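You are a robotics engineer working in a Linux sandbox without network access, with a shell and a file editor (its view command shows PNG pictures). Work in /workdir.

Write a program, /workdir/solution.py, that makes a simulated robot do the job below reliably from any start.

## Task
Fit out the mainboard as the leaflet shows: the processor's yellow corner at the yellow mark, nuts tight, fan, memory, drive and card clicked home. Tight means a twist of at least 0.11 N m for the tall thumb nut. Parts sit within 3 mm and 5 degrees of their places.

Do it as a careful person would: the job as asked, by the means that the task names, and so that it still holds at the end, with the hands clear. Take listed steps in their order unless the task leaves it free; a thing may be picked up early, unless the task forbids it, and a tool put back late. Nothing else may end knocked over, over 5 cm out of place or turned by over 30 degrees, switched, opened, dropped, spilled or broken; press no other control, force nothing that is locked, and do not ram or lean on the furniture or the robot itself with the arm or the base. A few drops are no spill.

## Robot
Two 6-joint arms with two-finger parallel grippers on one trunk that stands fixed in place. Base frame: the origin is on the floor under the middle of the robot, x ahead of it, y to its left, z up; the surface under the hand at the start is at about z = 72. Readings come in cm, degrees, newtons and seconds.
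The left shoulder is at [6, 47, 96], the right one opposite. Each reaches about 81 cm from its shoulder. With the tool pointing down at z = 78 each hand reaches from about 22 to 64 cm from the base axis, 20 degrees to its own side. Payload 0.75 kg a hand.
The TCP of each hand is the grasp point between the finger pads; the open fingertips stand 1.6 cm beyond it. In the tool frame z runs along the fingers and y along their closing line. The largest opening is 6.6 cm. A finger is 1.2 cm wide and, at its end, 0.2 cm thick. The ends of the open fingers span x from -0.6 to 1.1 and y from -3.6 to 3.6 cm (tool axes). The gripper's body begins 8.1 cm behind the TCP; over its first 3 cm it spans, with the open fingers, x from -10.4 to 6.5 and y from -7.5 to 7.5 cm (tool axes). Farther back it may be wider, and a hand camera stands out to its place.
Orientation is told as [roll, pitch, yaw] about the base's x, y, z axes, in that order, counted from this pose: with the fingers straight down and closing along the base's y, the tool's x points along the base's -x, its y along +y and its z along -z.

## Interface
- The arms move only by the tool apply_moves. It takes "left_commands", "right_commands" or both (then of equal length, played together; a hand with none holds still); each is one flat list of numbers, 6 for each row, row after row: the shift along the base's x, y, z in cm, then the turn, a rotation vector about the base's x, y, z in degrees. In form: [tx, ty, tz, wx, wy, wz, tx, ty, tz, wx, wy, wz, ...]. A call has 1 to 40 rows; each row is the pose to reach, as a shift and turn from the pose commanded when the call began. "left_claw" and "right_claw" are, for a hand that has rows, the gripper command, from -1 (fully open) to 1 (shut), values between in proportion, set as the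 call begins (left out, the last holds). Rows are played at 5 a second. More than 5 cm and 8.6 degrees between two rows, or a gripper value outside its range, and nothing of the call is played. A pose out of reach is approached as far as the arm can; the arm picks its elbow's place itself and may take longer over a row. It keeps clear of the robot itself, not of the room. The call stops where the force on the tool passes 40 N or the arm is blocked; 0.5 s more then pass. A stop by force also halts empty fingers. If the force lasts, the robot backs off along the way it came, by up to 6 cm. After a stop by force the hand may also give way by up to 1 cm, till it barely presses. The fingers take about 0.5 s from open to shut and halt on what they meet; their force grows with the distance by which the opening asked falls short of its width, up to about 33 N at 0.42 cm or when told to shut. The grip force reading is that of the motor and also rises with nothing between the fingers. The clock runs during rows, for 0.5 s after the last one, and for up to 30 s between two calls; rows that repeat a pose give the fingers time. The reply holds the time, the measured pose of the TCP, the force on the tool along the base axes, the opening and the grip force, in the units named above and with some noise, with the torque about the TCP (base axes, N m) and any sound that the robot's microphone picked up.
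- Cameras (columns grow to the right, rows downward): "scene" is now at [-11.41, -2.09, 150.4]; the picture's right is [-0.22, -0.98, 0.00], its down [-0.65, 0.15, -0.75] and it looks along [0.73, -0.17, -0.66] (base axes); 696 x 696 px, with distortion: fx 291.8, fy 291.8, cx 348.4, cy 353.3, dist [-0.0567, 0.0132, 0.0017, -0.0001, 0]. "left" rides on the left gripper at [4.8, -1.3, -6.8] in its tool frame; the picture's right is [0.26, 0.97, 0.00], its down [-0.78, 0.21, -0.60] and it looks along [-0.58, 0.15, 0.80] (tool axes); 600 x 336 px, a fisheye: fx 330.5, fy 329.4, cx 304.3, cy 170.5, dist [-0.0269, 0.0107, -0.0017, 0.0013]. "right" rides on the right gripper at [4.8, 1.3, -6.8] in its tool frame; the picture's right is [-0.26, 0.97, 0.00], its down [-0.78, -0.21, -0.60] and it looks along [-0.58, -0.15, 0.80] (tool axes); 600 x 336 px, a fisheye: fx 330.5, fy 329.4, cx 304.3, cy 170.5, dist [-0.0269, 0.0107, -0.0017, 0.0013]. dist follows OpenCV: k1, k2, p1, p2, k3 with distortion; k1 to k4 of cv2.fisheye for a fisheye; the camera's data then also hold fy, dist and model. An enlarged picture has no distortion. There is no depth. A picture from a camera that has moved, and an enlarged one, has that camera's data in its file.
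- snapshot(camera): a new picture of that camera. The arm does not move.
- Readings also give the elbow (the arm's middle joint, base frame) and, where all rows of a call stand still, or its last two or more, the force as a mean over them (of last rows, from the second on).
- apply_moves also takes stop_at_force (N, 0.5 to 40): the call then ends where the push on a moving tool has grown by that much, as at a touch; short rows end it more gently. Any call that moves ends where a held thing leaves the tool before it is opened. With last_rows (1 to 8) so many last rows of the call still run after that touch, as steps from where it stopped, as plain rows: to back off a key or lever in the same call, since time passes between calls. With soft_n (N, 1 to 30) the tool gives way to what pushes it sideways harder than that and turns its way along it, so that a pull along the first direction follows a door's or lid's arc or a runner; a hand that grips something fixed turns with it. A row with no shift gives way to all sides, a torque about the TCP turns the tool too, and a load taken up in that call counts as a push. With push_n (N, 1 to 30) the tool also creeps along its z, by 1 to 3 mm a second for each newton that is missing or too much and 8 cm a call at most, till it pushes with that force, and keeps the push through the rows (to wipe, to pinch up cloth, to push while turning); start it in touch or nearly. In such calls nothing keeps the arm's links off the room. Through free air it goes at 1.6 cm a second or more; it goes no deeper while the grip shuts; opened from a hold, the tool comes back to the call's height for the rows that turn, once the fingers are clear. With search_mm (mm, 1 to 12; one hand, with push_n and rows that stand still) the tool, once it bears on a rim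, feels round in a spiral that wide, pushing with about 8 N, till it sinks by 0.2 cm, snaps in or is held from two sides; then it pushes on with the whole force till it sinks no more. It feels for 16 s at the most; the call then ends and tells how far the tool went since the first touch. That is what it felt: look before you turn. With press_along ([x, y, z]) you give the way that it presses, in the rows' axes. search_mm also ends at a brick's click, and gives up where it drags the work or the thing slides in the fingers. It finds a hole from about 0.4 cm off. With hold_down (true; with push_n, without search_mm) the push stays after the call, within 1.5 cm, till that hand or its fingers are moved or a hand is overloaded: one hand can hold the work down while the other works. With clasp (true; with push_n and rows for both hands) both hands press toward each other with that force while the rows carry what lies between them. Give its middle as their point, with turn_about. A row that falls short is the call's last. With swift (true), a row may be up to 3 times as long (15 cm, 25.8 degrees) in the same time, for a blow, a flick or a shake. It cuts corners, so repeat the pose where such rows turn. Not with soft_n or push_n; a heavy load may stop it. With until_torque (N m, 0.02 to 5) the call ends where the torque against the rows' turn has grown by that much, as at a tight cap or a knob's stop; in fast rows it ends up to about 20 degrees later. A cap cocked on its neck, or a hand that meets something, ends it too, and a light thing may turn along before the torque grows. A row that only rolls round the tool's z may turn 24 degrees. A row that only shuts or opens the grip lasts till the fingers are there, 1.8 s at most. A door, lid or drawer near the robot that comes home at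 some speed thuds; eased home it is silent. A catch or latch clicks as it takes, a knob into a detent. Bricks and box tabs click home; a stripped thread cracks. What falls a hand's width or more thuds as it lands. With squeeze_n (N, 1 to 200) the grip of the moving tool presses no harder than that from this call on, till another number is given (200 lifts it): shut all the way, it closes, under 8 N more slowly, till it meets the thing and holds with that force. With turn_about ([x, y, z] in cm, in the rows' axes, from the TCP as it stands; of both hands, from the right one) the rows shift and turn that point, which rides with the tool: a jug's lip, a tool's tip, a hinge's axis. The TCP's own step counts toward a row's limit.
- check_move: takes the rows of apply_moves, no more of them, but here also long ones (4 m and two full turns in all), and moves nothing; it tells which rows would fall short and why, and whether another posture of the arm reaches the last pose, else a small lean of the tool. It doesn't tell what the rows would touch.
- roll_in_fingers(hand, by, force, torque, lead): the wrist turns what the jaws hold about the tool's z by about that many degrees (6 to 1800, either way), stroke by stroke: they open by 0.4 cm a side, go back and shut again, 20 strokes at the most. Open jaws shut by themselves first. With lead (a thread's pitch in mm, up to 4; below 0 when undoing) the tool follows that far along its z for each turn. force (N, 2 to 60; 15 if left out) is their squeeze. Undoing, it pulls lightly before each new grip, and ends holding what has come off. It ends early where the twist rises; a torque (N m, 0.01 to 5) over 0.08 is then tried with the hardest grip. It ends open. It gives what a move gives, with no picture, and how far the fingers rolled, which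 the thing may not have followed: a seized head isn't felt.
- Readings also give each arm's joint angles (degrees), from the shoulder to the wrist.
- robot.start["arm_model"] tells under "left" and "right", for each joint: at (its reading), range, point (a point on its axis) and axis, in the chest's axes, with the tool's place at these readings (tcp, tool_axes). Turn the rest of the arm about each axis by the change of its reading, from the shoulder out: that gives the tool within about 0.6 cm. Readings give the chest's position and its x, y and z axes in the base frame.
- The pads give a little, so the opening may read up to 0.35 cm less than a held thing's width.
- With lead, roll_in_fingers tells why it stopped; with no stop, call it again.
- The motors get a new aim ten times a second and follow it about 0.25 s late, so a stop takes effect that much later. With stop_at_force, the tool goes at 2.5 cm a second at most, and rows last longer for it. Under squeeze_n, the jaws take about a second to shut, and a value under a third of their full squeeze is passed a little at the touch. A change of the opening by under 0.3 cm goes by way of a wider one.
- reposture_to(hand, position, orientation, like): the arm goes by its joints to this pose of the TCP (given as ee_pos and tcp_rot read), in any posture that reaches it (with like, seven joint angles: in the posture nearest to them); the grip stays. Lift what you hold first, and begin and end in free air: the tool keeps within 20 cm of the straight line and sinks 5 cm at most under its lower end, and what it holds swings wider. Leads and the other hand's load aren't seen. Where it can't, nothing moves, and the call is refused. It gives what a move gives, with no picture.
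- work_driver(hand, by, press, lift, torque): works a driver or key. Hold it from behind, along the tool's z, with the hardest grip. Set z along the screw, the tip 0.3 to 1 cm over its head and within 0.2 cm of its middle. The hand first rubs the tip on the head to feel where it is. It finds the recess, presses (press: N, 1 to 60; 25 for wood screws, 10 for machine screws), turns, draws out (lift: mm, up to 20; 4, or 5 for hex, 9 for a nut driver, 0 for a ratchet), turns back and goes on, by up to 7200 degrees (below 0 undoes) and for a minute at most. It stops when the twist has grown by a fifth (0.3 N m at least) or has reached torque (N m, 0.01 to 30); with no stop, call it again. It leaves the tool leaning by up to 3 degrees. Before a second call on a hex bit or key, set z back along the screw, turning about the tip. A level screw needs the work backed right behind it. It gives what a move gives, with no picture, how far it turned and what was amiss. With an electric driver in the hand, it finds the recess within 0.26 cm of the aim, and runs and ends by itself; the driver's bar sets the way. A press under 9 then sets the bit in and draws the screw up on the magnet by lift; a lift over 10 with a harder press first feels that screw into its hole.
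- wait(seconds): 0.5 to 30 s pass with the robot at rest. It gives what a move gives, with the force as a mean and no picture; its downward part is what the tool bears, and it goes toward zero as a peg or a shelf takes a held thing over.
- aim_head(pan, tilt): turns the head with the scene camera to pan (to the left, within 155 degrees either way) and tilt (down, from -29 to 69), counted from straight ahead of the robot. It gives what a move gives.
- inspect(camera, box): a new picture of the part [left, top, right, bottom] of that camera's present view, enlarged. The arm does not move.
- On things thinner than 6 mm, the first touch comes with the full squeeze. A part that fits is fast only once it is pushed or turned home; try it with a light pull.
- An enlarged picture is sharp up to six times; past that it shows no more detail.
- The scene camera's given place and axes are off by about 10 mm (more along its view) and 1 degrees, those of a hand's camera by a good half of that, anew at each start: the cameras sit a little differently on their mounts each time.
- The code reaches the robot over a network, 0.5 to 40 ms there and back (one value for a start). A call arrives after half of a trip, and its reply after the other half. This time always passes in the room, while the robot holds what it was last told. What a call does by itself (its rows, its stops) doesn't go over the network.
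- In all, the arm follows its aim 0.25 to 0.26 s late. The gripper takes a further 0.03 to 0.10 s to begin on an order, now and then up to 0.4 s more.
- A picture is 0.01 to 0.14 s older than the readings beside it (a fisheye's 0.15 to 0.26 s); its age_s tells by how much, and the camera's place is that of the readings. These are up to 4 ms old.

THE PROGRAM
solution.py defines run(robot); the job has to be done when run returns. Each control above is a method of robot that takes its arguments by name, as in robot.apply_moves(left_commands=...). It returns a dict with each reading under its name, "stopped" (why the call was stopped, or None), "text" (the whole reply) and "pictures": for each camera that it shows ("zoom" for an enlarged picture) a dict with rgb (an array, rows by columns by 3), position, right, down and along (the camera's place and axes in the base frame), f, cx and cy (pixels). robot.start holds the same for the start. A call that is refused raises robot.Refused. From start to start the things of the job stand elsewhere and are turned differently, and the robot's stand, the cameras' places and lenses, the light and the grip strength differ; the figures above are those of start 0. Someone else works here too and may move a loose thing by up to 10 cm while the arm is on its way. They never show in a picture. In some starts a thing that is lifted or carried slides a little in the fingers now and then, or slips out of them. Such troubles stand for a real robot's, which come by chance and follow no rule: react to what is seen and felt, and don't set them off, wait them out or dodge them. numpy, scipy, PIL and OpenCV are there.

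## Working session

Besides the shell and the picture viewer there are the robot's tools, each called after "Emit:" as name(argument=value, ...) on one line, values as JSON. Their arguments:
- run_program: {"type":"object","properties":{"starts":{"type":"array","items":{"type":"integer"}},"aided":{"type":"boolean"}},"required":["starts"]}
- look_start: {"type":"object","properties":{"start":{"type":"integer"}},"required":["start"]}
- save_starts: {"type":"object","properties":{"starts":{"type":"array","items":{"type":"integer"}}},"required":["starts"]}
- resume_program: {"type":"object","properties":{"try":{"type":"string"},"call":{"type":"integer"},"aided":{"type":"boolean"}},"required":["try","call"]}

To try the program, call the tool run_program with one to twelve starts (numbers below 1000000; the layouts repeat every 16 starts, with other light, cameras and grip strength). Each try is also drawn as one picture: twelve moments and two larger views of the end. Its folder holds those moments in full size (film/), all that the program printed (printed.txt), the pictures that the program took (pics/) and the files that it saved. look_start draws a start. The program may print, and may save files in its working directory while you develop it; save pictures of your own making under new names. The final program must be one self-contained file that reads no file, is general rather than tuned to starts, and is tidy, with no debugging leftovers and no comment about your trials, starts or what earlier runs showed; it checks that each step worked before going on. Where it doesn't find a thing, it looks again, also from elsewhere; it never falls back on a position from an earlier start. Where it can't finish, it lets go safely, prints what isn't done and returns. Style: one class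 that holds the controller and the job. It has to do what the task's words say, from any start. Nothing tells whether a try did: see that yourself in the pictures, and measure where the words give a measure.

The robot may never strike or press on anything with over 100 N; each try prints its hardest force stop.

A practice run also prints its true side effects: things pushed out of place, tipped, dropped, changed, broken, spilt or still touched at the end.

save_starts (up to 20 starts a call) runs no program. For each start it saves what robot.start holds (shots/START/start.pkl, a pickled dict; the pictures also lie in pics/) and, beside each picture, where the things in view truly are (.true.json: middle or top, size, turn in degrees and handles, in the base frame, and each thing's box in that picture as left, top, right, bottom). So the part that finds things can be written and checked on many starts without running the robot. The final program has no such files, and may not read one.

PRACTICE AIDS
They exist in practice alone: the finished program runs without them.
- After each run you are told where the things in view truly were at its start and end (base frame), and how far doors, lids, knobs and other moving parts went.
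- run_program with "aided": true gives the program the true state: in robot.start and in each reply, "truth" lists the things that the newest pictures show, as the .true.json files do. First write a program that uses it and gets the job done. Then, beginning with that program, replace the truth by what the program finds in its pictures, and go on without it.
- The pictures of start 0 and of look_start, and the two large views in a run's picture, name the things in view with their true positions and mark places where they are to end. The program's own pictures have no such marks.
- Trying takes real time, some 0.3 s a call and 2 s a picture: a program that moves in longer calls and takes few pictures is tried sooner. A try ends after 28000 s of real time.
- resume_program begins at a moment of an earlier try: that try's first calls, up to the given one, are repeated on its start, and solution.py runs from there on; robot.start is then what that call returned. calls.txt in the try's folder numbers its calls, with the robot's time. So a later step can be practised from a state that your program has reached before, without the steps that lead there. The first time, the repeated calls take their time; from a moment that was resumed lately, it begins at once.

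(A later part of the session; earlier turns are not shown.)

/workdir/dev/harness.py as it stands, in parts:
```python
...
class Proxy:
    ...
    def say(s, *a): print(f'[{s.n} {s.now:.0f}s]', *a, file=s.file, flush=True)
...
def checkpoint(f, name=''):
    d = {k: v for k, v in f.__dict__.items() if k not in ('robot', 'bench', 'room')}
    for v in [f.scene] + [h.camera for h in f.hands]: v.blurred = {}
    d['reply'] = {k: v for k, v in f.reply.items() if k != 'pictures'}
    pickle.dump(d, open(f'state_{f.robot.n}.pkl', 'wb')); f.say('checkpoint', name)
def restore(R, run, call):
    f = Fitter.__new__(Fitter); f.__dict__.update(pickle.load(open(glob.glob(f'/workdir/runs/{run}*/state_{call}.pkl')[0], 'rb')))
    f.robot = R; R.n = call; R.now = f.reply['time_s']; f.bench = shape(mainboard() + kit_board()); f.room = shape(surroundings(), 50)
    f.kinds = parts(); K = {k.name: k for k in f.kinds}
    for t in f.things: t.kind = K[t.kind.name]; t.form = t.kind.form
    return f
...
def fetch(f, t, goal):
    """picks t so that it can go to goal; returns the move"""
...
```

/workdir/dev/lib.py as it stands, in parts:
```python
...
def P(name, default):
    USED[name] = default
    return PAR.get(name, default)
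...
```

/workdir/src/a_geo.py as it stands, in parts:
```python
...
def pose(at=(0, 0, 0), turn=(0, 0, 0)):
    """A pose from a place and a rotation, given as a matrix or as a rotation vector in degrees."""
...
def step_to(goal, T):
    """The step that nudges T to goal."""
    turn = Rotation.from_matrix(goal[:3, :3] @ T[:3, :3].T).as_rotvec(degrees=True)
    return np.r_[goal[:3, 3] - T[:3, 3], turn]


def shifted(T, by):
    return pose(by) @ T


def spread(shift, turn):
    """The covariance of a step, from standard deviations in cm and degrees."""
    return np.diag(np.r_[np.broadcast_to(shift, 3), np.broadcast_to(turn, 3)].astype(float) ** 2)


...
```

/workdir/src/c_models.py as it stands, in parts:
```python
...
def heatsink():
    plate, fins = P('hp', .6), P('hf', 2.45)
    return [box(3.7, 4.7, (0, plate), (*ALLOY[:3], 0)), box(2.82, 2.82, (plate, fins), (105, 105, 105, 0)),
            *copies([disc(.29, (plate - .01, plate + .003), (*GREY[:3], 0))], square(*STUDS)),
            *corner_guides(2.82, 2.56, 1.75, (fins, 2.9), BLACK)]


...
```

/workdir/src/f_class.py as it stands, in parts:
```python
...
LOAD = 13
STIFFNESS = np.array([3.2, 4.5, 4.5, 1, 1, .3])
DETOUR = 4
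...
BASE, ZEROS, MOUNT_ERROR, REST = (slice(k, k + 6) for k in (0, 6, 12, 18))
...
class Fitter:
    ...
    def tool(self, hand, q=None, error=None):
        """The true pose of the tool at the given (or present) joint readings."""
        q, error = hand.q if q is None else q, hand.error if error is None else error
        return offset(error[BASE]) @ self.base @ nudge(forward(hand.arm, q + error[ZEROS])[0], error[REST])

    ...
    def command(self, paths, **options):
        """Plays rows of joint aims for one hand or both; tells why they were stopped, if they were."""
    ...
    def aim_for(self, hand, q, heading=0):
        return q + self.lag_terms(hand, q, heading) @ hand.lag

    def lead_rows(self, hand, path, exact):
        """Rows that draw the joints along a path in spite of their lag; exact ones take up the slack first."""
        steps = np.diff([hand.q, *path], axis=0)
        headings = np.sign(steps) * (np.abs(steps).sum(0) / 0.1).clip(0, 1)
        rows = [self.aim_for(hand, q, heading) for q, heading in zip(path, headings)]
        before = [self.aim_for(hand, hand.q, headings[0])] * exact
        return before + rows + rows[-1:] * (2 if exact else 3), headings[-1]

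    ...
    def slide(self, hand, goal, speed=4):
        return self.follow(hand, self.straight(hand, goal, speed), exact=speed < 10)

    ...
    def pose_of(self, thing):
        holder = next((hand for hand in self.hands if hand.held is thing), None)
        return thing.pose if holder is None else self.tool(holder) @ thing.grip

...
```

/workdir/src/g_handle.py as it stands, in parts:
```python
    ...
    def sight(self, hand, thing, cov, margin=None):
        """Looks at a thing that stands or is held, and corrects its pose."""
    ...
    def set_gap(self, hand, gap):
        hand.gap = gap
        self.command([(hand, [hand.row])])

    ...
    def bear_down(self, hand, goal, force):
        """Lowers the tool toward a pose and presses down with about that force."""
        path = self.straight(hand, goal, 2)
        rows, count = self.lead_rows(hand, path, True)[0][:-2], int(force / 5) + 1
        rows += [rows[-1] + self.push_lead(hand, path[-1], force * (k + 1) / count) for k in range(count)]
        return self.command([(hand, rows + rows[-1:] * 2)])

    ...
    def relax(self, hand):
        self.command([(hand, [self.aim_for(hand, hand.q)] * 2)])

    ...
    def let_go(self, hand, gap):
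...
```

```bash
cd /workdir; python3 - <<'E'
def sub(f,a,b,n=1):
    s=open(f).read(); assert a in s,(f,a); open(f,'w').write(s.replace(a,b) if n==0 else s.replace(a,b,n))
sub('src/c_models.py',"plate, fins = P('hp', .6), P('hf', 2.45)","plate, fins = P('hp', .6), P('hf', 2.45)")
sub('src/f_class.py',"STIFFNESS = np.array([3.2, 4.5, 4.5, 1, 1, 1])","STIFFNESS = np.array([3.2, 4.5, 4.5, 1, 1, .3])")
E
cat dev/par.json; cat > solution.py <<'E'
exec(open('/workdir/dev/harness.py').read())
def run(robot):
    R=Proxy(robot); f=restore(R,'022',155); h=f.left
    try:
        f.set_gap(h,2.6); f.slide(h,shifted(f.tool(h),3*Z)); f.things[2].pose=pose((-.4,5.3,4.5))
        for x in f.hands: x.doubt[BASE,BASE]+=spread(.3,(0,0,1))
        f.right.error[REST]=0
        for kind in f.kinds[3:]:
            t=[t for t in f.things if t.kind is kind][0]
            m=fetch(f,t,kind.places[0]); h=m.hand
            try:
                for force in (1,10,20,30):
                    st=f.bear_down(h,m.to@inv(t.grip),force); f.say('down',force,step_to(m.to,f.pose_of(t)),f.reply[h.side+'_force'])
                    if 'click' in f.reply['text'] or st: break
                f.relax(h); f.sight(h,t,spread(.3,3),2); f.say('seen',step_to(m.to,f.pose_of(t)))
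                f.let_go(h,m.grasp.gap); f.sight(h,t,spread(.2,3),2); f.say('put',step_to(m.to,t.pose)); checkpoint(f,'put')
            except RuntimeError as e: f.say(e)
    except Exception: traceback.print_exc()
E
```

```text
{"top": 3.2, "p3h": 2.5787232976905115, "kxb": 10.7, "sk": 2.2, "skh": 0.4130229074362836, "ski": 1.9, "sks": 1.0, "skg": 0.6773992198531613, "hex": 0.35489263066131416, "hexh": 0.957943812643576, "studr": 0.19, "studh": 2.2057807573773567, "studx": 3.0, "study": 3.9, "sx": 2.6, "sy": 1.4, "ml": 6.9906805043826346, "mw": 0.40586014796866476, "mh": 0.7331604705462474, "mlip": 0.21103302064320564, "mx": 1.6, "my1": -6.8, "my2": -9.2, "cl": 4.593243267589598, "cw": 0.4130745489708454, "ch": 0.7646154593243125, "clip": 0.23256856332272727, "cx": -6.8, "cy": 3.0, "dl": 1.0894393926114934, "dw": 0.5361243289640436, "dh": 0.7625683066992233, "dlip": 0.35237784858707555, "dx": -8.0, "dy": -6.0, "tri": 1.2104350335136107, "trix": -0.6487416727514592, "triy": 4.657459202533688, "batr": 1.1026971515264274, "bath": 0.3312758158628598, "batr2": 0.9935557374109241, "bath2": 0.4102526280229911, "batx": -3.995307710931202, "baty": 5.00708045762063, "csl": 0.9888487482236507, "csw": 1.4994593046908322, "csh": 0.7024529935163115, "csx": -3.9100117372374115, "csy": -1.1968611845364363, "pwl": 2.4829568084470637, "pww": 0.38946068054015026, "pwh": 0.9918998735143267, "pwx": 3.015131026006926, "pwy": -10.89914322405258, "k1x": -4.9995214159021755, "k1y": 9.016204120605353, "k1": 0.45493563779214263, "k2x": -7.802934599248297, "k2y": 9.814285054000818, "k2": 0.35494416238309767, "k3x": -4.0062787949755645, "k3y": -4.498304402792036, "k3": 0.40533770478291, "k4x": -8.202785097137838, "k4y": -3.5973465343752986, "k4": 0.3021710866908443, "k5x": -7.010106303874277, "k5y":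 -9.505634889509876, "k5": 0.5045466083745995, "kh": 0.1, "chw": 0.3902755433915584, "chh": 0.5737944065072175, "chx": 8.413630724825165, "chy": -1.8964223397414406, "chs": 1.2502967980326944, "cpr": 0.2954259655836142, "cph": 0.784794241991626, "cpx": -0.786890708952114, "cps": 1.3010758388796362, "cpy": 7.908869757827381, "scr": 0.2892699953266294, "sch": 0.11627823541090772, "scx": 8.910995577237983, "scy": 10.81071512105993, "p1a": -2.3746143982778873, "p1b": -0.3970585895019053, "p1h": 2.783159127227828, "p2a": 0.5333897655912284, "p2b": 2.7006919175199515, "p2h": 1.3766049298976464, "p3a": 3.333258547352396, "p3b": 5.313801492418551, "p4a": 5.930860859214293, "p4b": 7.721443349726702, "p4h": 2.776482617873674, "pya": 9.226191580460934, "pyb": 11.40258969353604, "tray": 1.9211656546627638, "bx": 9.556587403502968, "by": 11.448464555072041, "cupr": 0.883267394638362, "cuph": 1.2093736705945195, "cupx": -10.8, "cupy": 20, "cups": 4.2, "ry": -23.5, "ex": -7.826257845810931, "ey": -35.021956457215055, "kxa": -14.3, "kya": -39, "kyb": 39, "fz": 1.5029372536250443, "fty": 0.16879565697853452, "fxa": -0.13792437375116628, "fxb": 0.8555569409869309, "fnx": 1.9387505694197917, "fni": 0.5711942595440513, "fno": 2.662472253231508, "fmx": -2.1491391863044726, "frx": -2.2924195628532735, "frb": 1.9331296219186673, "fri": 0.6112752412500906, "fro": 2.7162114575427188, "fbx": 1.6428930998371232, "fbz": -5.006064423152248, "fbr": 1.0893952946920424, "lid": 1.629263237594428, "lidh": 0.6170671178027561, "pm": 0.9833531322837816, "subh": 0.3248068865914466, "pmo": 1.5848305292687426, "fc": 2.2827363145113932, "fhr": 0.20383515929038656, "fr": 2.357656561747399, "fbh": 1.4659667201982969, "fho": 2.000055425304268, "hr": 0.296888215309585, "hfl": 2.824839709507778, "hft": 0.05, "hbw":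 1.6, "hp0": 0.5212177460991253, "hfw": 2.8215464450215015, "hx": 3.0259616029070098, "hy": 3.9311513788393366, "hgo": 2.8258623267182146, "hgi": 2.564402690518638, "hgs": 1.757469868248636, "ns": 0.44991881427177494, "nh": 2.4917889371937667, "nb": 0.24126783384618336, "fb": 0.8082477007223705, "hp": 0.646054704121162, "hf": 2.4609708028425894, "nt2": 3.7139836995779185, "nc": 0.7114634323661113, "sw": 0.35242807012590593, "st": 3.6265159453180846, "srw": 0.19535377426749398, "srz": 2.9475302130064236, "sb": 0.779732323421776, "sl": 6.575885636965256, "sla": -6.155476088896112, "slb": -3.7800780576234216, "slz": 2.042210553120654, "sr0": -1.972546729362464, "srs": 0.7959525399688161, "gf": -1.410973594993066, "gt": 5.882688683758317, "gfr": 2.009242568634689, "gfh": 0.6751545487146628, "gya": -7.000745433092693, "gyb": 7.897703633454834, "gb": 0.5962061160889969, "gpt": 6.155544893970057, "gca": -4.229763996197379, "gcb": 4.2733181943246095, "gsa": -6.554334164774808, "gsb": 5.006143915869705, "gs0": 1.2231307167565728, "goa": -1.1519492944940521, "gob": -0.33036663804739613, "goc": -5.610612840659073, "god": 4.0431501828655465, "gba": -1.5665963806105894, "gbb": 0.18345078093396636, "gbc": 0.3598616710284824, "gbd": 6.945059505554505, "gpa": -0.733563759621664, "gpb": 6.677057677821936, "gpc": 2.743580417626806, "gpd": 3.9527702250421566, "gfy": -1.1847747449499901, "gfz": 3.4546217525464575, "vw": 0.4048016241681854, "vpw": 0.2, "vpl": 0.9, "vb": 0.7767831790348858, "vll": 1.0884082317380415, "vla": 1.2670035184577548, "vlb": 3.1322181624583014, "rw": 0.8999266097993815, "rl": 7.552107700857055, "rh": 0.6558337614969438, "rx": -10.317231309622608, "ew": 0.7269495899989796, "el": 1.6578144936117185, "eh": 0.6687632853324819, "fw": 0.744834461839235, "fl": 4.807759443455591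, "fh": 0.6572694962242166, "fx": 4.405184487413309, "fy": -24.178660573188587, "pedw": 1.1611619528675114, "kbot": 1.1903297996010385, "fxa_": 3.3232839000637533, "fxb_": 5.170668837802065, "fya_": -29.697777455306426, "fyb_": -19.375050280820325, "fxc_": 2.5193368366271227, "fxd_": 3.725869754451854, "fyc_": -30.347696054489045, "fyd_": -20.34264638253864, "fh2": 1.1453674068788067}
```

Emit:
resume_program(try="022_start3", call=155, aided=true)

```text
start 3: the program ran to its end; ended at 403 s after 20 calls; force stops 0; side effects: mb fan is still touched; picture: runs/025_start3/film.png
truly, at the start (base frame, cm): processor middle [37.0, 16.0, 74.4], turned -90.0 degrees; finned heatsink middle [45.8, 36.6, 74.5], turned -30.0 degrees; tall thumb nut middle [32.5, 12.5, 75.1], turned 167.0 degrees; tall thumb nut middle [25.2, 19.0, 73.9], turned 167.0 degrees; tall thumb nut middle [31.6, 25.9, 75.1], turned 144.0 degrees; tall thumb nut middle [33.0, 37.1, 73.9], turned -74.0 degrees; white heatsink fan middle [45.5, 16.0, 73.9], turned -90.0 degrees; red memory stick middle [29.9, -26.5, 75.0], turned 180.0 degrees; red memory stick middle [34.9, -26.5, 75.0], turned 180.0 degrees; plug-in drive middle [32.5, -38.0, 75.0], turned -90.0 degrees; graphics card middle [43.8, -27.0, 76.7], turned -90.0 degrees; test mainboard middle [40.3, -3.0, 75.6], turned -90.0 degrees; blue kit board middle [38.5, -3.0, 73.2], turned -90.0 degrees; mainboard leaflet middle [64.3, 7.6, 85.7], turned -89.0 degrees
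truly, at the end (base frame, cm): finned heatsink middle [42.5, -1.3, 77.5], turned 91.0 degrees; tall thumb nut middle [39.5, 2.5, 78.4], turned 109.0 degrees; tall thumb nut middle [25.2, 19.0, 73.9], turned 167.0 degrees; tall thumb nut middle [31.6, 25.9, 75.1], turned 144.0 degrees; tall thumb nut middle [33.0, 37.1, 73.9], turned -74.0 degrees; white heatsink fan middle [42.5, -1.2, 79.2], turned -89.0 degrees; red memory stick middle [29.9, -26.5, 75.0], turned 180.0 degrees; red memory stick middle [34.9, -26.5, 75.0], turned 180.0 degrees; plug-in drive middle [32.5, -38.0, 75.0], turned -90.0 degrees; graphics card middle [43.8, -27.0, 76.7], turned -90.0 degrees; test mainboard middle [40.0, -2.8, 75.6], turned -89.0 degrees; blue kit board middle [38.5, -3.0, 73.2], turned -90.0 degrees; mainboard leaflet middle [64.3, 7.6, 85.7], turned -89.0 degrees; laptop battery middle [28.0, -64.0, 72.8], turned -89.0 degrees; solid state drive middle [37.0, -60.0, 72.7], turned -92.0 degrees; blue parts tray middle [32.5, -71.0, 72.9], turned -90.0 degrees
Traceback (most recent call last):
  File "solution.py", line 15, in run
    f.relax(h); f.sight(h,t,spread(.3,3),2); f.say('seen',step_to(m.to,f.pose_of(t)))
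    ~~~~~~~^^^
  File "fitter", line 448, in relax
  File "fitter", line 68, in command
  File "<string>", line 11, in call
Refused: row 1 steps farther than a row can; nothing moved
```

```bash
cd /workdir; cat runs/025*/log.txt | cut -c1-200 | grep -v 'checkp\|follow\|learn'
```

```text
[157 370s] fan left 10 True
[159 377s] sight fan False 0.93 667 [ 1.02 -0.42  0.02  0.46  0.53 -1.94]
[161 380s] sight fan False 0.89 1044 [ 0.08 -0.05 -0.07  0.15 -0.24  0.14]
[162 382s] at grasp [-0.03  0.07 -0.08  0.07  0.21  0.04]
[163 383s] gap 4.91 23.0
[165 386s] sight fan False 0.78 1150 [ 0.01  0.04  0.04 -0.1  -0.15 -0.18]
[165 386s] tip in part [-0.09 -0.02  0.44]
[167 389s] sight fan True 0.83 1140 [ 0.01  0.    0.   -0.02 -0.22 -0.06]
[169 392s] sight fan True 0.86 1150 [-0.    0.01 -0.01  0.14  0.2   0.03]
[170 394s] settled [-0.09 -0.01  0.17 -0.16  0.02  0.11]
[171 396s] down 1 [ 0.05  0.03 -0.18  0.23 -0.12 -0.  ] [4.9, -4.9, 10.2]
[172 398s] apply_moves ['heard: snap']
[172 398s] down 10 [ 0.12 -0.07  0.09 -0.29 -0.26  0.04] [-7.2, 6.9, 11.9]
[173 400s] down 20 [ 0.13 -0.07  0.07  0.03  0.    0.06] [15.7, -20.3, 10.4]
[174 403s] down 30 [ 0.15 -0.05  0.12 -0.19 -0.27  0.03] [-2.4, 3.2, 24.4]
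```

```bash
cd /workdir; python3 - <<'E'
def sub(f,a,b,n=1):
    s=open(f).read(); assert a in s,(f,a); open(f,'w').write(s.replace(a,b) if n==0 else s.replace(a,b,n))
sub('src/g_handle.py',"self.command([(hand, [self.aim_for(hand, hand.q)] * 2)])","self.command([(hand, np.linspace(hand.row, self.aim_for(hand, hand.q), 4)[1:])])")
sub('src/g_handle.py',"""        rows, count = self.lead_rows(hand, path, True)[0][:-2], int(force / 5) + 1
""","""        rows, count = self.lead_rows(hand, path, True)[0][:-2], int(force / 5) + 1
        rows = [*np.linspace(hand.row, rows[0], int(np.abs(rows[0] - hand.row).max() / 3) + 2)[1:-1], *rows]
""")
sub('solution.py',"f.kinds[3:]","f.kinds[4:]")
sub('solution.py',"'click' in","'heard' in")
sub('solution.py',"(1,10,20,30)","(1,7,14,21,28)")
E
```

```text
(no output)
```

Emit:
resume_program(try="022_start3", call=155, aided=true)

```text
start 3: the program ran to its end; ended at 478 s after 70 calls; force stops 0; side effects: none; picture: runs/026_start3/film.png
truly, at the start (base frame, cm): processor middle [37.0, 16.0, 74.4], turned -90.0 degrees; finned heatsink middle [45.8, 36.6, 74.5], turned -30.0 degrees; tall thumb nut middle [32.5, 12.5, 75.1], turned 167.0 degrees; tall thumb nut middle [25.2, 19.0, 73.9], turned 167.0 degrees; tall thumb nut middle [31.6, 25.9, 75.1], turned 144.0 degrees; tall thumb nut middle [33.0, 37.1, 73.9], turned -74.0 degrees; white heatsink fan middle [45.5, 16.0, 73.9], turned -90.0 degrees; red memory stick middle [29.9, -26.5, 75.0], turned 180.0 degrees; red memory stick middle [34.9, -26.5, 75.0], turned 180.0 degrees; plug-in drive middle [32.5, -38.0, 75.0], turned -90.0 degrees; graphics card middle [43.8, -27.0, 76.7], turned -90.0 degrees; test mainboard middle [40.3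, -3.0, 75.6], turned -90.0 degrees; blue kit board middle [38.5, -3.0, 73.2], turned -90.0 degrees; mainboard leaflet middle [64.3, 7.6, 85.7], turned -89.0 degrees
truly, at the end (base frame, cm): finned heatsink middle [42.5, -1.3, 77.5], turned 91.0 degrees; tall thumb nut middle [39.5, 2.5, 78.4], turned 109.0 degrees; tall thumb nut middle [25.2, 19.0, 73.9], turned 167.0 degrees; tall thumb nut middle [31.6, 25.9, 75.1], turned 144.0 degrees; tall thumb nut middle [33.0, 37.1, 73.9], turned -74.0 degrees; white heatsink fan middle [45.5, 16.0, 73.9], turned -90.0 degrees; red memory stick middle [41.8, -9.6, 77.2], turned -89.0 degrees; red memory stick middle [34.9, -26.5, 75.0], turned 180.0 degrees; plug-in drive middle [32.2, -9.0, 77.2], turned 92.0 degrees; graphics card middle [32.5, 0.5, 78.9], turned -89.0 degrees; test mainboard middle [40.0, -2.8, 75.6], turned -89.0 degrees; blue kit board middle [38.5, -3.0, 73.2], turned -90.0 degrees; mainboard leaflet middle [64.3, 7.6, 85.7], turned -89.0 degrees; blue brush middle [27.0, 71.3, 72.3], turned -82.0 degrees; plastic spudger middle [31.0, 71.0, 72.2], turned -94.0 degrees; alcohol pad middle [39.0, 70.0, 73.4], turned -90.0 degrees
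```

```bash
cd /workdir; cat runs/026*/log.txt | cut -c1-200 | grep -v 'checkp\|follow\|learn'
```

```text
[157 369s] stick right 5 True
[160 378s] sight stick False 0.82 821 [-0.05 -0.01  0.   -0.49 -2.51 -0.6 ]
[162 380s] sight stick False 0.83 1038 [0.03 0.09 0.   0.27 0.92 0.58]
[165 386s] at grasp [ 0.   -0.01  0.04 -0.1   0.    0.08]
[166 387s] gap 0.61 23.2
[168 389s] sight stick False 0.78 945 [ 0.02 -0.01 -0.03 -0.01 -0.07 -0.01]
[168 389s] tip in part [-0.01  0.01  2.25]
[170 394s] sight stick True 0.7 913 [-0.01 -0.12 -0.45 -2.04  0.19  0.04]
[172 397s] sight stick True 0.74 922 [ 0.    0.13  0.01  2.22 -0.07 -0.15]
[175 402s] settled [ 0.01  0.02 -0.1   0.03  0.06  0.16]
[176 404s] down 1 [-0.06  0.   -0.25 -0.16  0.26  0.06] [-0.5, 0.0, 8.5]
[177 406s] apply_moves ['heard: snap']
[177 406s] down 7 [-0.06 -0.04 -0.16 -0.26  0.06  0.15] [-7.9, -8.3, 10.5]
[179 407s] sight stick True 0.74 911 [-0.   -0.09  0.01 -1.54  0.07  0.05]
[179 407s] seen [-0.    0.06 -0.14  1.7  -0.05  0.02]
[183 413s] sight stick True 0.78 845 [-0.02  0.36  0.    5.81  0.16  0.08]
[183 413s] put [ 0.01 -0.3  -0.14 -4.11 -0.22 -0.07]
[183 413s] drive right 5 True
[185 418s] sight drive False 0.86 135 [-0.46  0.16 -0.37  0.73 -0.89 -0.66]
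[187 421s] sight drive False 0.74 436 [-0.05 -0.05  0.19 -0.81  1.02 -0.43]
[190 426s] at grasp [ 0.04  0.    0.06  0.02  0.05 -0.13]
[191 427s] gap 0.72 22.9
[193 429s] sight drive False 0.52 359 [-0.02 -0.06  0.02 -0.46 -0.44 -0.07]
[193 429s] tip in part [-0.02 -0.    2.16]
[195 437s] sight drive True 0.65 343 [ 0.01  0.01 -0.27  0.21 -0.85 -1.06]
[197 439s] sight drive True 0.68 366 [0.   0.01 0.07 0.06 0.19 0.11]
[198 441s] settled [-0.03  0.08  0.14  0.21 -0.13  0.22]
[199 443s] apply_moves ['heard: snap']
[199 443s] down 1 [-0.04  0.05  0.04  0.22 -0.01 -0.07] [2.7, 1.8, 10.1]
[201 444s] sight drive True 0.66 363 [ 0.01  0.   -0.    0.08 -0.07  0.14]
[201 444s] seen [-0.01  0.02  0.04  0.09 -0.2  -0.2 ]
[205 449s] sight drive True 0.78 451 [ 0.01 -0.01 -0.08  1.13  0.41  0.91]
[205 449s] put [-0.01  0.03  0.12 -1.04 -0.61 -1.12]
[205 449s] card right 0 True
[207 452s] sight card False 0.85 691 [-0.15 -0.51 -0.29  0.76 -1.45 -1.27]
[209 454s] sight card False 0.76 977 [ 0.07  0.24  0.22 -2.11  0.09  0.44]
[210 457s] at grasp [-0.02  0.03  0.01 -0.02 -0.01  0.05]
[211 458s] gap 1.51 22.6
[213 460s] sight card False 0.74 1082 [ 0.08 -0.08  0.05  0.16 -0.39 -0.2 ]
[213 460s] tip in part [-0.68  0.06  4.34]
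[215 465s] sight card True 0.73 1086 [ 0.06  0.35 -0.09  3.4  -0.84 -0.63]
[217 467s] sight card True 0.73 1083 [-0.1  -0.06 -0.07 -0.45  0.82  0.18]
[218 469s] settled [-0.05  0.06  0.13  0.21  0.01 -0.07]
[219 471s] apply_moves ['heard: snap']
[219 471s] down 1 [ 0.01  0.06  0.12  0.11  0.11 -0.07] [2.8, 4.1, 10.8]
[221 472s] sight card True 0.7 1025 [-0.03 -0.32 -0.1  -2.55 -0.29  1.14]
[221 472s] seen [ 0.07  0.36  0.28  2.71  0.79 -1.13]
[225 478s] sight card True 0.71 1068 [ 0.12  0.15  0.29  3.82 -0.42 -0.99]
[225 478s] put [-0.05  0.22 -0.01 -1.1   1.22 -0.1 ]
```

```bash
cd /workdir; ls; wc -l src/* dev/*.py; cat src/a_geo.py src/b_solids.py
```

```text
dev
pics
runs
shots
solution.py
src
start0
tools
view
   74 src/a_geo.py
  108 src/b_solids.py
  135 src/c_models.py
  180 src/d_vision.py
   55 src/e_arm.py
   44 src/e_parts.py
  309 src/f_class.py
  180 src/g_handle.py
   41 dev/ba.py
   29 dev/exp_head.py
   19 dev/fake.py
   63 dev/harness.py
   45 dev/lib.py
   51 dev/sfm.py
    7 dev/t1.py
   11 dev/t10.py
    8 dev/t11.py
   17 dev/t12.py
   19 dev/t13.py
   13 dev/t14.py
   23 dev/t15.py
   23 dev/t16.py
   15 dev/t17.py
   15 dev/t18.py
    8 dev/t19.py
   15 dev/t2.py
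   15 dev/t20.py
   18 dev/t21.py
   13 dev/t22.py
   16 dev/t23.py
   33 dev/t3.py
    7 dev/t4.py
   15 dev/t5.py
   15 dev/t6.py
    9 dev/t7.py
   56 dev/t8.py
   13 dev/t9.py
 1717 total
from types import SimpleNamespace as Record

import cv2
import numpy as np
from scipy.spatial import ConvexHull
from scipy.spatial.transform import Rotation

# ---------------------------------------------------------------- poses (4 x 4, cm)

X, Y, Z = np.eye(3)
DEG = np.pi / 180


def pose(at=(0, 0, 0), turn=(0, 0, 0)):
    """A pose from a place and a rotation, given as a matrix or as a rotation vector in degrees."""
    turn = np.array(turn, float)
    T = np.eye(4)
    T[:3, :3] = turn if turn.ndim == 2 else Rotation.from_rotvec(turn, degrees=True).as_matrix()
    T[:3, 3] = at
    return T


def offset(step):
    return pose(step[:3], step[3:])


def inv(T):
    return np.linalg.inv(T)


def unit(v):
    return v / (np.linalg.norm(v, axis=-1, keepdims=True) + 1e-12)


def place(T, points):
    return np.asarray(points, float) @ T[:3, :3].T + T[:3, 3]


def nudge(T, step):
    """T shifted by step[:3] and turned about its own origin by step[3:] (degrees), in the outer axes."""
    moved = pose(turn=step[3:]) @ T
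    moved[..., :3, 3] = T[..., :3, 3] + step[:3]
    return moved


def step_to(goal, T):
    """The step that nudges T to goal."""
    turn = Rotation.from_matrix(goal[:3, :3] @ T[:3, :3].T).as_rotvec(degrees=True)
    return np.r_[goal[:3, 3] - T[:3, 3], turn]


def shifted(T, by):
    return pose(by) @ T


def spread(shift, turn):
    """The covariance of a step, from standard deviations in cm and degrees."""
    return np.diag(np.r_[np.broadcast_to(shift, 3), np.broadcast_to(turn, 3)].astype(float) ** 2)


def cross_matrix(v):
    return np.cross(np.asarray(v)[..., None, :], -np.eye(3))


def lever(offset):
    """Turns a step about one point into the same motion as a step about a point offset from it."""
    return np.block([[np.eye(3), -DEG * cross_matrix(offset)], [np.zeros((3, 3)), np.eye(3)]])


def spread_about(pivot, T, shift, turn):
    """The covariance of steps of T when all that is seen may shift, and turn about the pivot."""
    carry = lever(T[:3, 3] - pivot)
    return carry @ spread(shift, turn) @ carry.T


# ---------------------------------------------------------------- shapes made of convex solids

FACES = 26


def box(x, y, z, colour):
    """A box between the given limits; a single number stands for plus and minus that."""
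    x, y, z = [(-v, v) if np.isscalar(v) else v for v in (x, y, z)]
    return np.array([[a, b, c] for a in x for b in y for c in z], float), colour


def prism(outline, z, colour):
    return np.array([[a, b, c] for a, b in outline for c in z], float), colour


def disc(radius, z, colour, sides=FACES - 2):
    angles = np.arange(sides) * 2 * np.pi / sides
    return prism(radius * np.c_[np.cos(angles), np.sin(angles)], z, colour)


def moved(solids, at=(0, 0, 0), turn=(0, 0, 0)):
    T = pose(at, turn)
    return [(place(T, corners), colour) for corners, colour in solids]


def copies(solids, places):
    return [s for at in places for s in moved(solids, (*at, 0))]


def shape(solids, spacing=0.05):
    """Prepares solids for ray casting (face planes) and for fitting (points along their edges)."""
    planes, edges, first = [], [], 0
    for corners, _ in solids:
        hull = ConvexHull(corners)
        faces = hull.equations[np.unique(hull.equations.round(5), axis=0, return_index=True)[1]]
        planes.append(np.r_[faces, np.repeat(faces[:1], FACES - len(faces), 0)])
        for f, others in enumerate(hull.neighbors):
            for k, g in enumerate(others):
                a, b = hull.equations[[f, g], :3]
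                if g > f and a @ b < 0.9999:
                    edges.append([*(first + np.delete(hull.simplices[f], k)), *a, *b])
        first += len(corners)
    corners, edges = np.concatenate([c for c, _ in solids]), np.array(edges)
    ends = edges[:, :2].astype(int)
    run = corners[ends[:, 1]] - corners[ends[:, 0]]
    length = np.linalg.norm(run, axis=1)
    count = np.maximum(length / spacing, 1).astype(int) * (length > 0.03)
    edge = np.repeat(np.arange(len(edges)), count)
    part = (np.arange(len(edge)) - (np.cumsum(count) - count)[edge] + 0.5) / count[edge]
    low, high = (np.array([pick(c, 0) for c, _ in solids]) for pick in (np.min, np.max))
    return Record(planes=np.array(planes), colours=np.array([c for _, c in solids], float), low=low, high=high,
                  solids=[c for c, _ in solids], corners=corners, points=corners[ends[edge, 0]] + part[:, None] * run[edge],
                  ends=ends[edge], part=part,
                  along=unit(run)[edge], weight=(length / np.maximum(count, 1))[edge],
                  normals=edges[edge, 2:].reshape(-1, 2, 3))


def cast(form, eye, rays):
    """Where rays from eye first meet a shape: the multiple of each ray, the solid and the face's normal."""
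    rays32 = np.where(np.abs(rays) < 1e-9, 1e-9, rays).astype(np.float32)
    near, far = np.zeros((len(rays), len(form.low)), np.float32), np.float32(np.inf)
    for k in range(3):
        a, b = ((side[:, k] - eye[k]).astype(np.float32) / rays32[:, k, None] for side in (form.low, form.high))
        near, far = np.maximum(near, np.minimum(a, b)), np.minimum(far, np.maximum(a, b))
    ray, solid = np.nonzero(near <= far + 1e-5)
    slope = np.einsum('pfk,pk->pf', form.planes[solid, :, :3], rays[ray])
    slope[np.abs(slope) < 1e-12] = 1e-12
    reach = -(form.planes[..., :3] @ eye + form.planes[..., 3])[solid] / slope
    entry = np.where(slope < 0, reach, -np.inf)
    face, depth = entry.argmax(1), entry.max(1)
    hit = np.flatnonzero((depth > 0) & (depth <= np.where(slope > 0, reach, np.inf).min(1)))
    hit = hit[np.argsort(-depth[hit])]
    out = Record(depth=np.full(len(rays), np.inf), solid=np.full(len(rays), -1), normal=np.zeros((len(rays), 3)))
    out.depth[ray[hit]], out.solid[ray[hit]] = depth[hit], solid[hit]
    out.normal[ray[hit]] = form.planes[solid[hit], face[hit], :3]
    return out



def distance(form, T, points, wide=1.0):
    """How near the points come to the boxes round a shape's solids; level distances count `wide` times less."""
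    points = place(inv(T), points)
    scale = np.where(np.abs(T[2, :3]) > 0.7, 1, 1 / wide)
    points = points[(np.maximum(form.low.min(0) - points, points - form.high.max(0)) * scale).max(1) < 3]
    out = np.maximum(form.low - points[:, None], points[:, None] - form.high) * scale
    return np.min(np.linalg.norm(out.clip(0), axis=2) + out.max(2).clip(None, 0), initial=3)


def skin(form):
    """Points on the box round a shape, about a centimetre apart along its edges."""
    low, high = form.low.min(0), form.high.max(0)
    grid = np.stack(np.meshgrid(*(np.linspace(a, b, int(b - a) + 2) for a, b in zip(low, high))), -1).reshape(-1, 3)
    return grid[((grid == low) | (grid == high)).sum(1) > 1]


def height_map(things):
    """The heights of things (shape, pose) over the table, in cells of a millimetre."""
    heights = np.zeros((1200, 600), np.float32)
    for corners in sorted((place(T, c) for form, T in things for c in form.solids), key=lambda c: c[:, 2].max()):
        outline = cv2.convexHull((corners[:, :2] * 10 + (300, 600)).round().astype(np.int32))
        cv2.fillConvexPoly(heights, outline, float(corners[:, 2].max()))
    return heights


def height_at(heights, points):
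    cells = (points[..., :2] * 10 + (300, 600)).round().astype(int)
    return heights[cells[..., 1].clip(0, 1199), cells[..., 0].clip(0, 599)]
```

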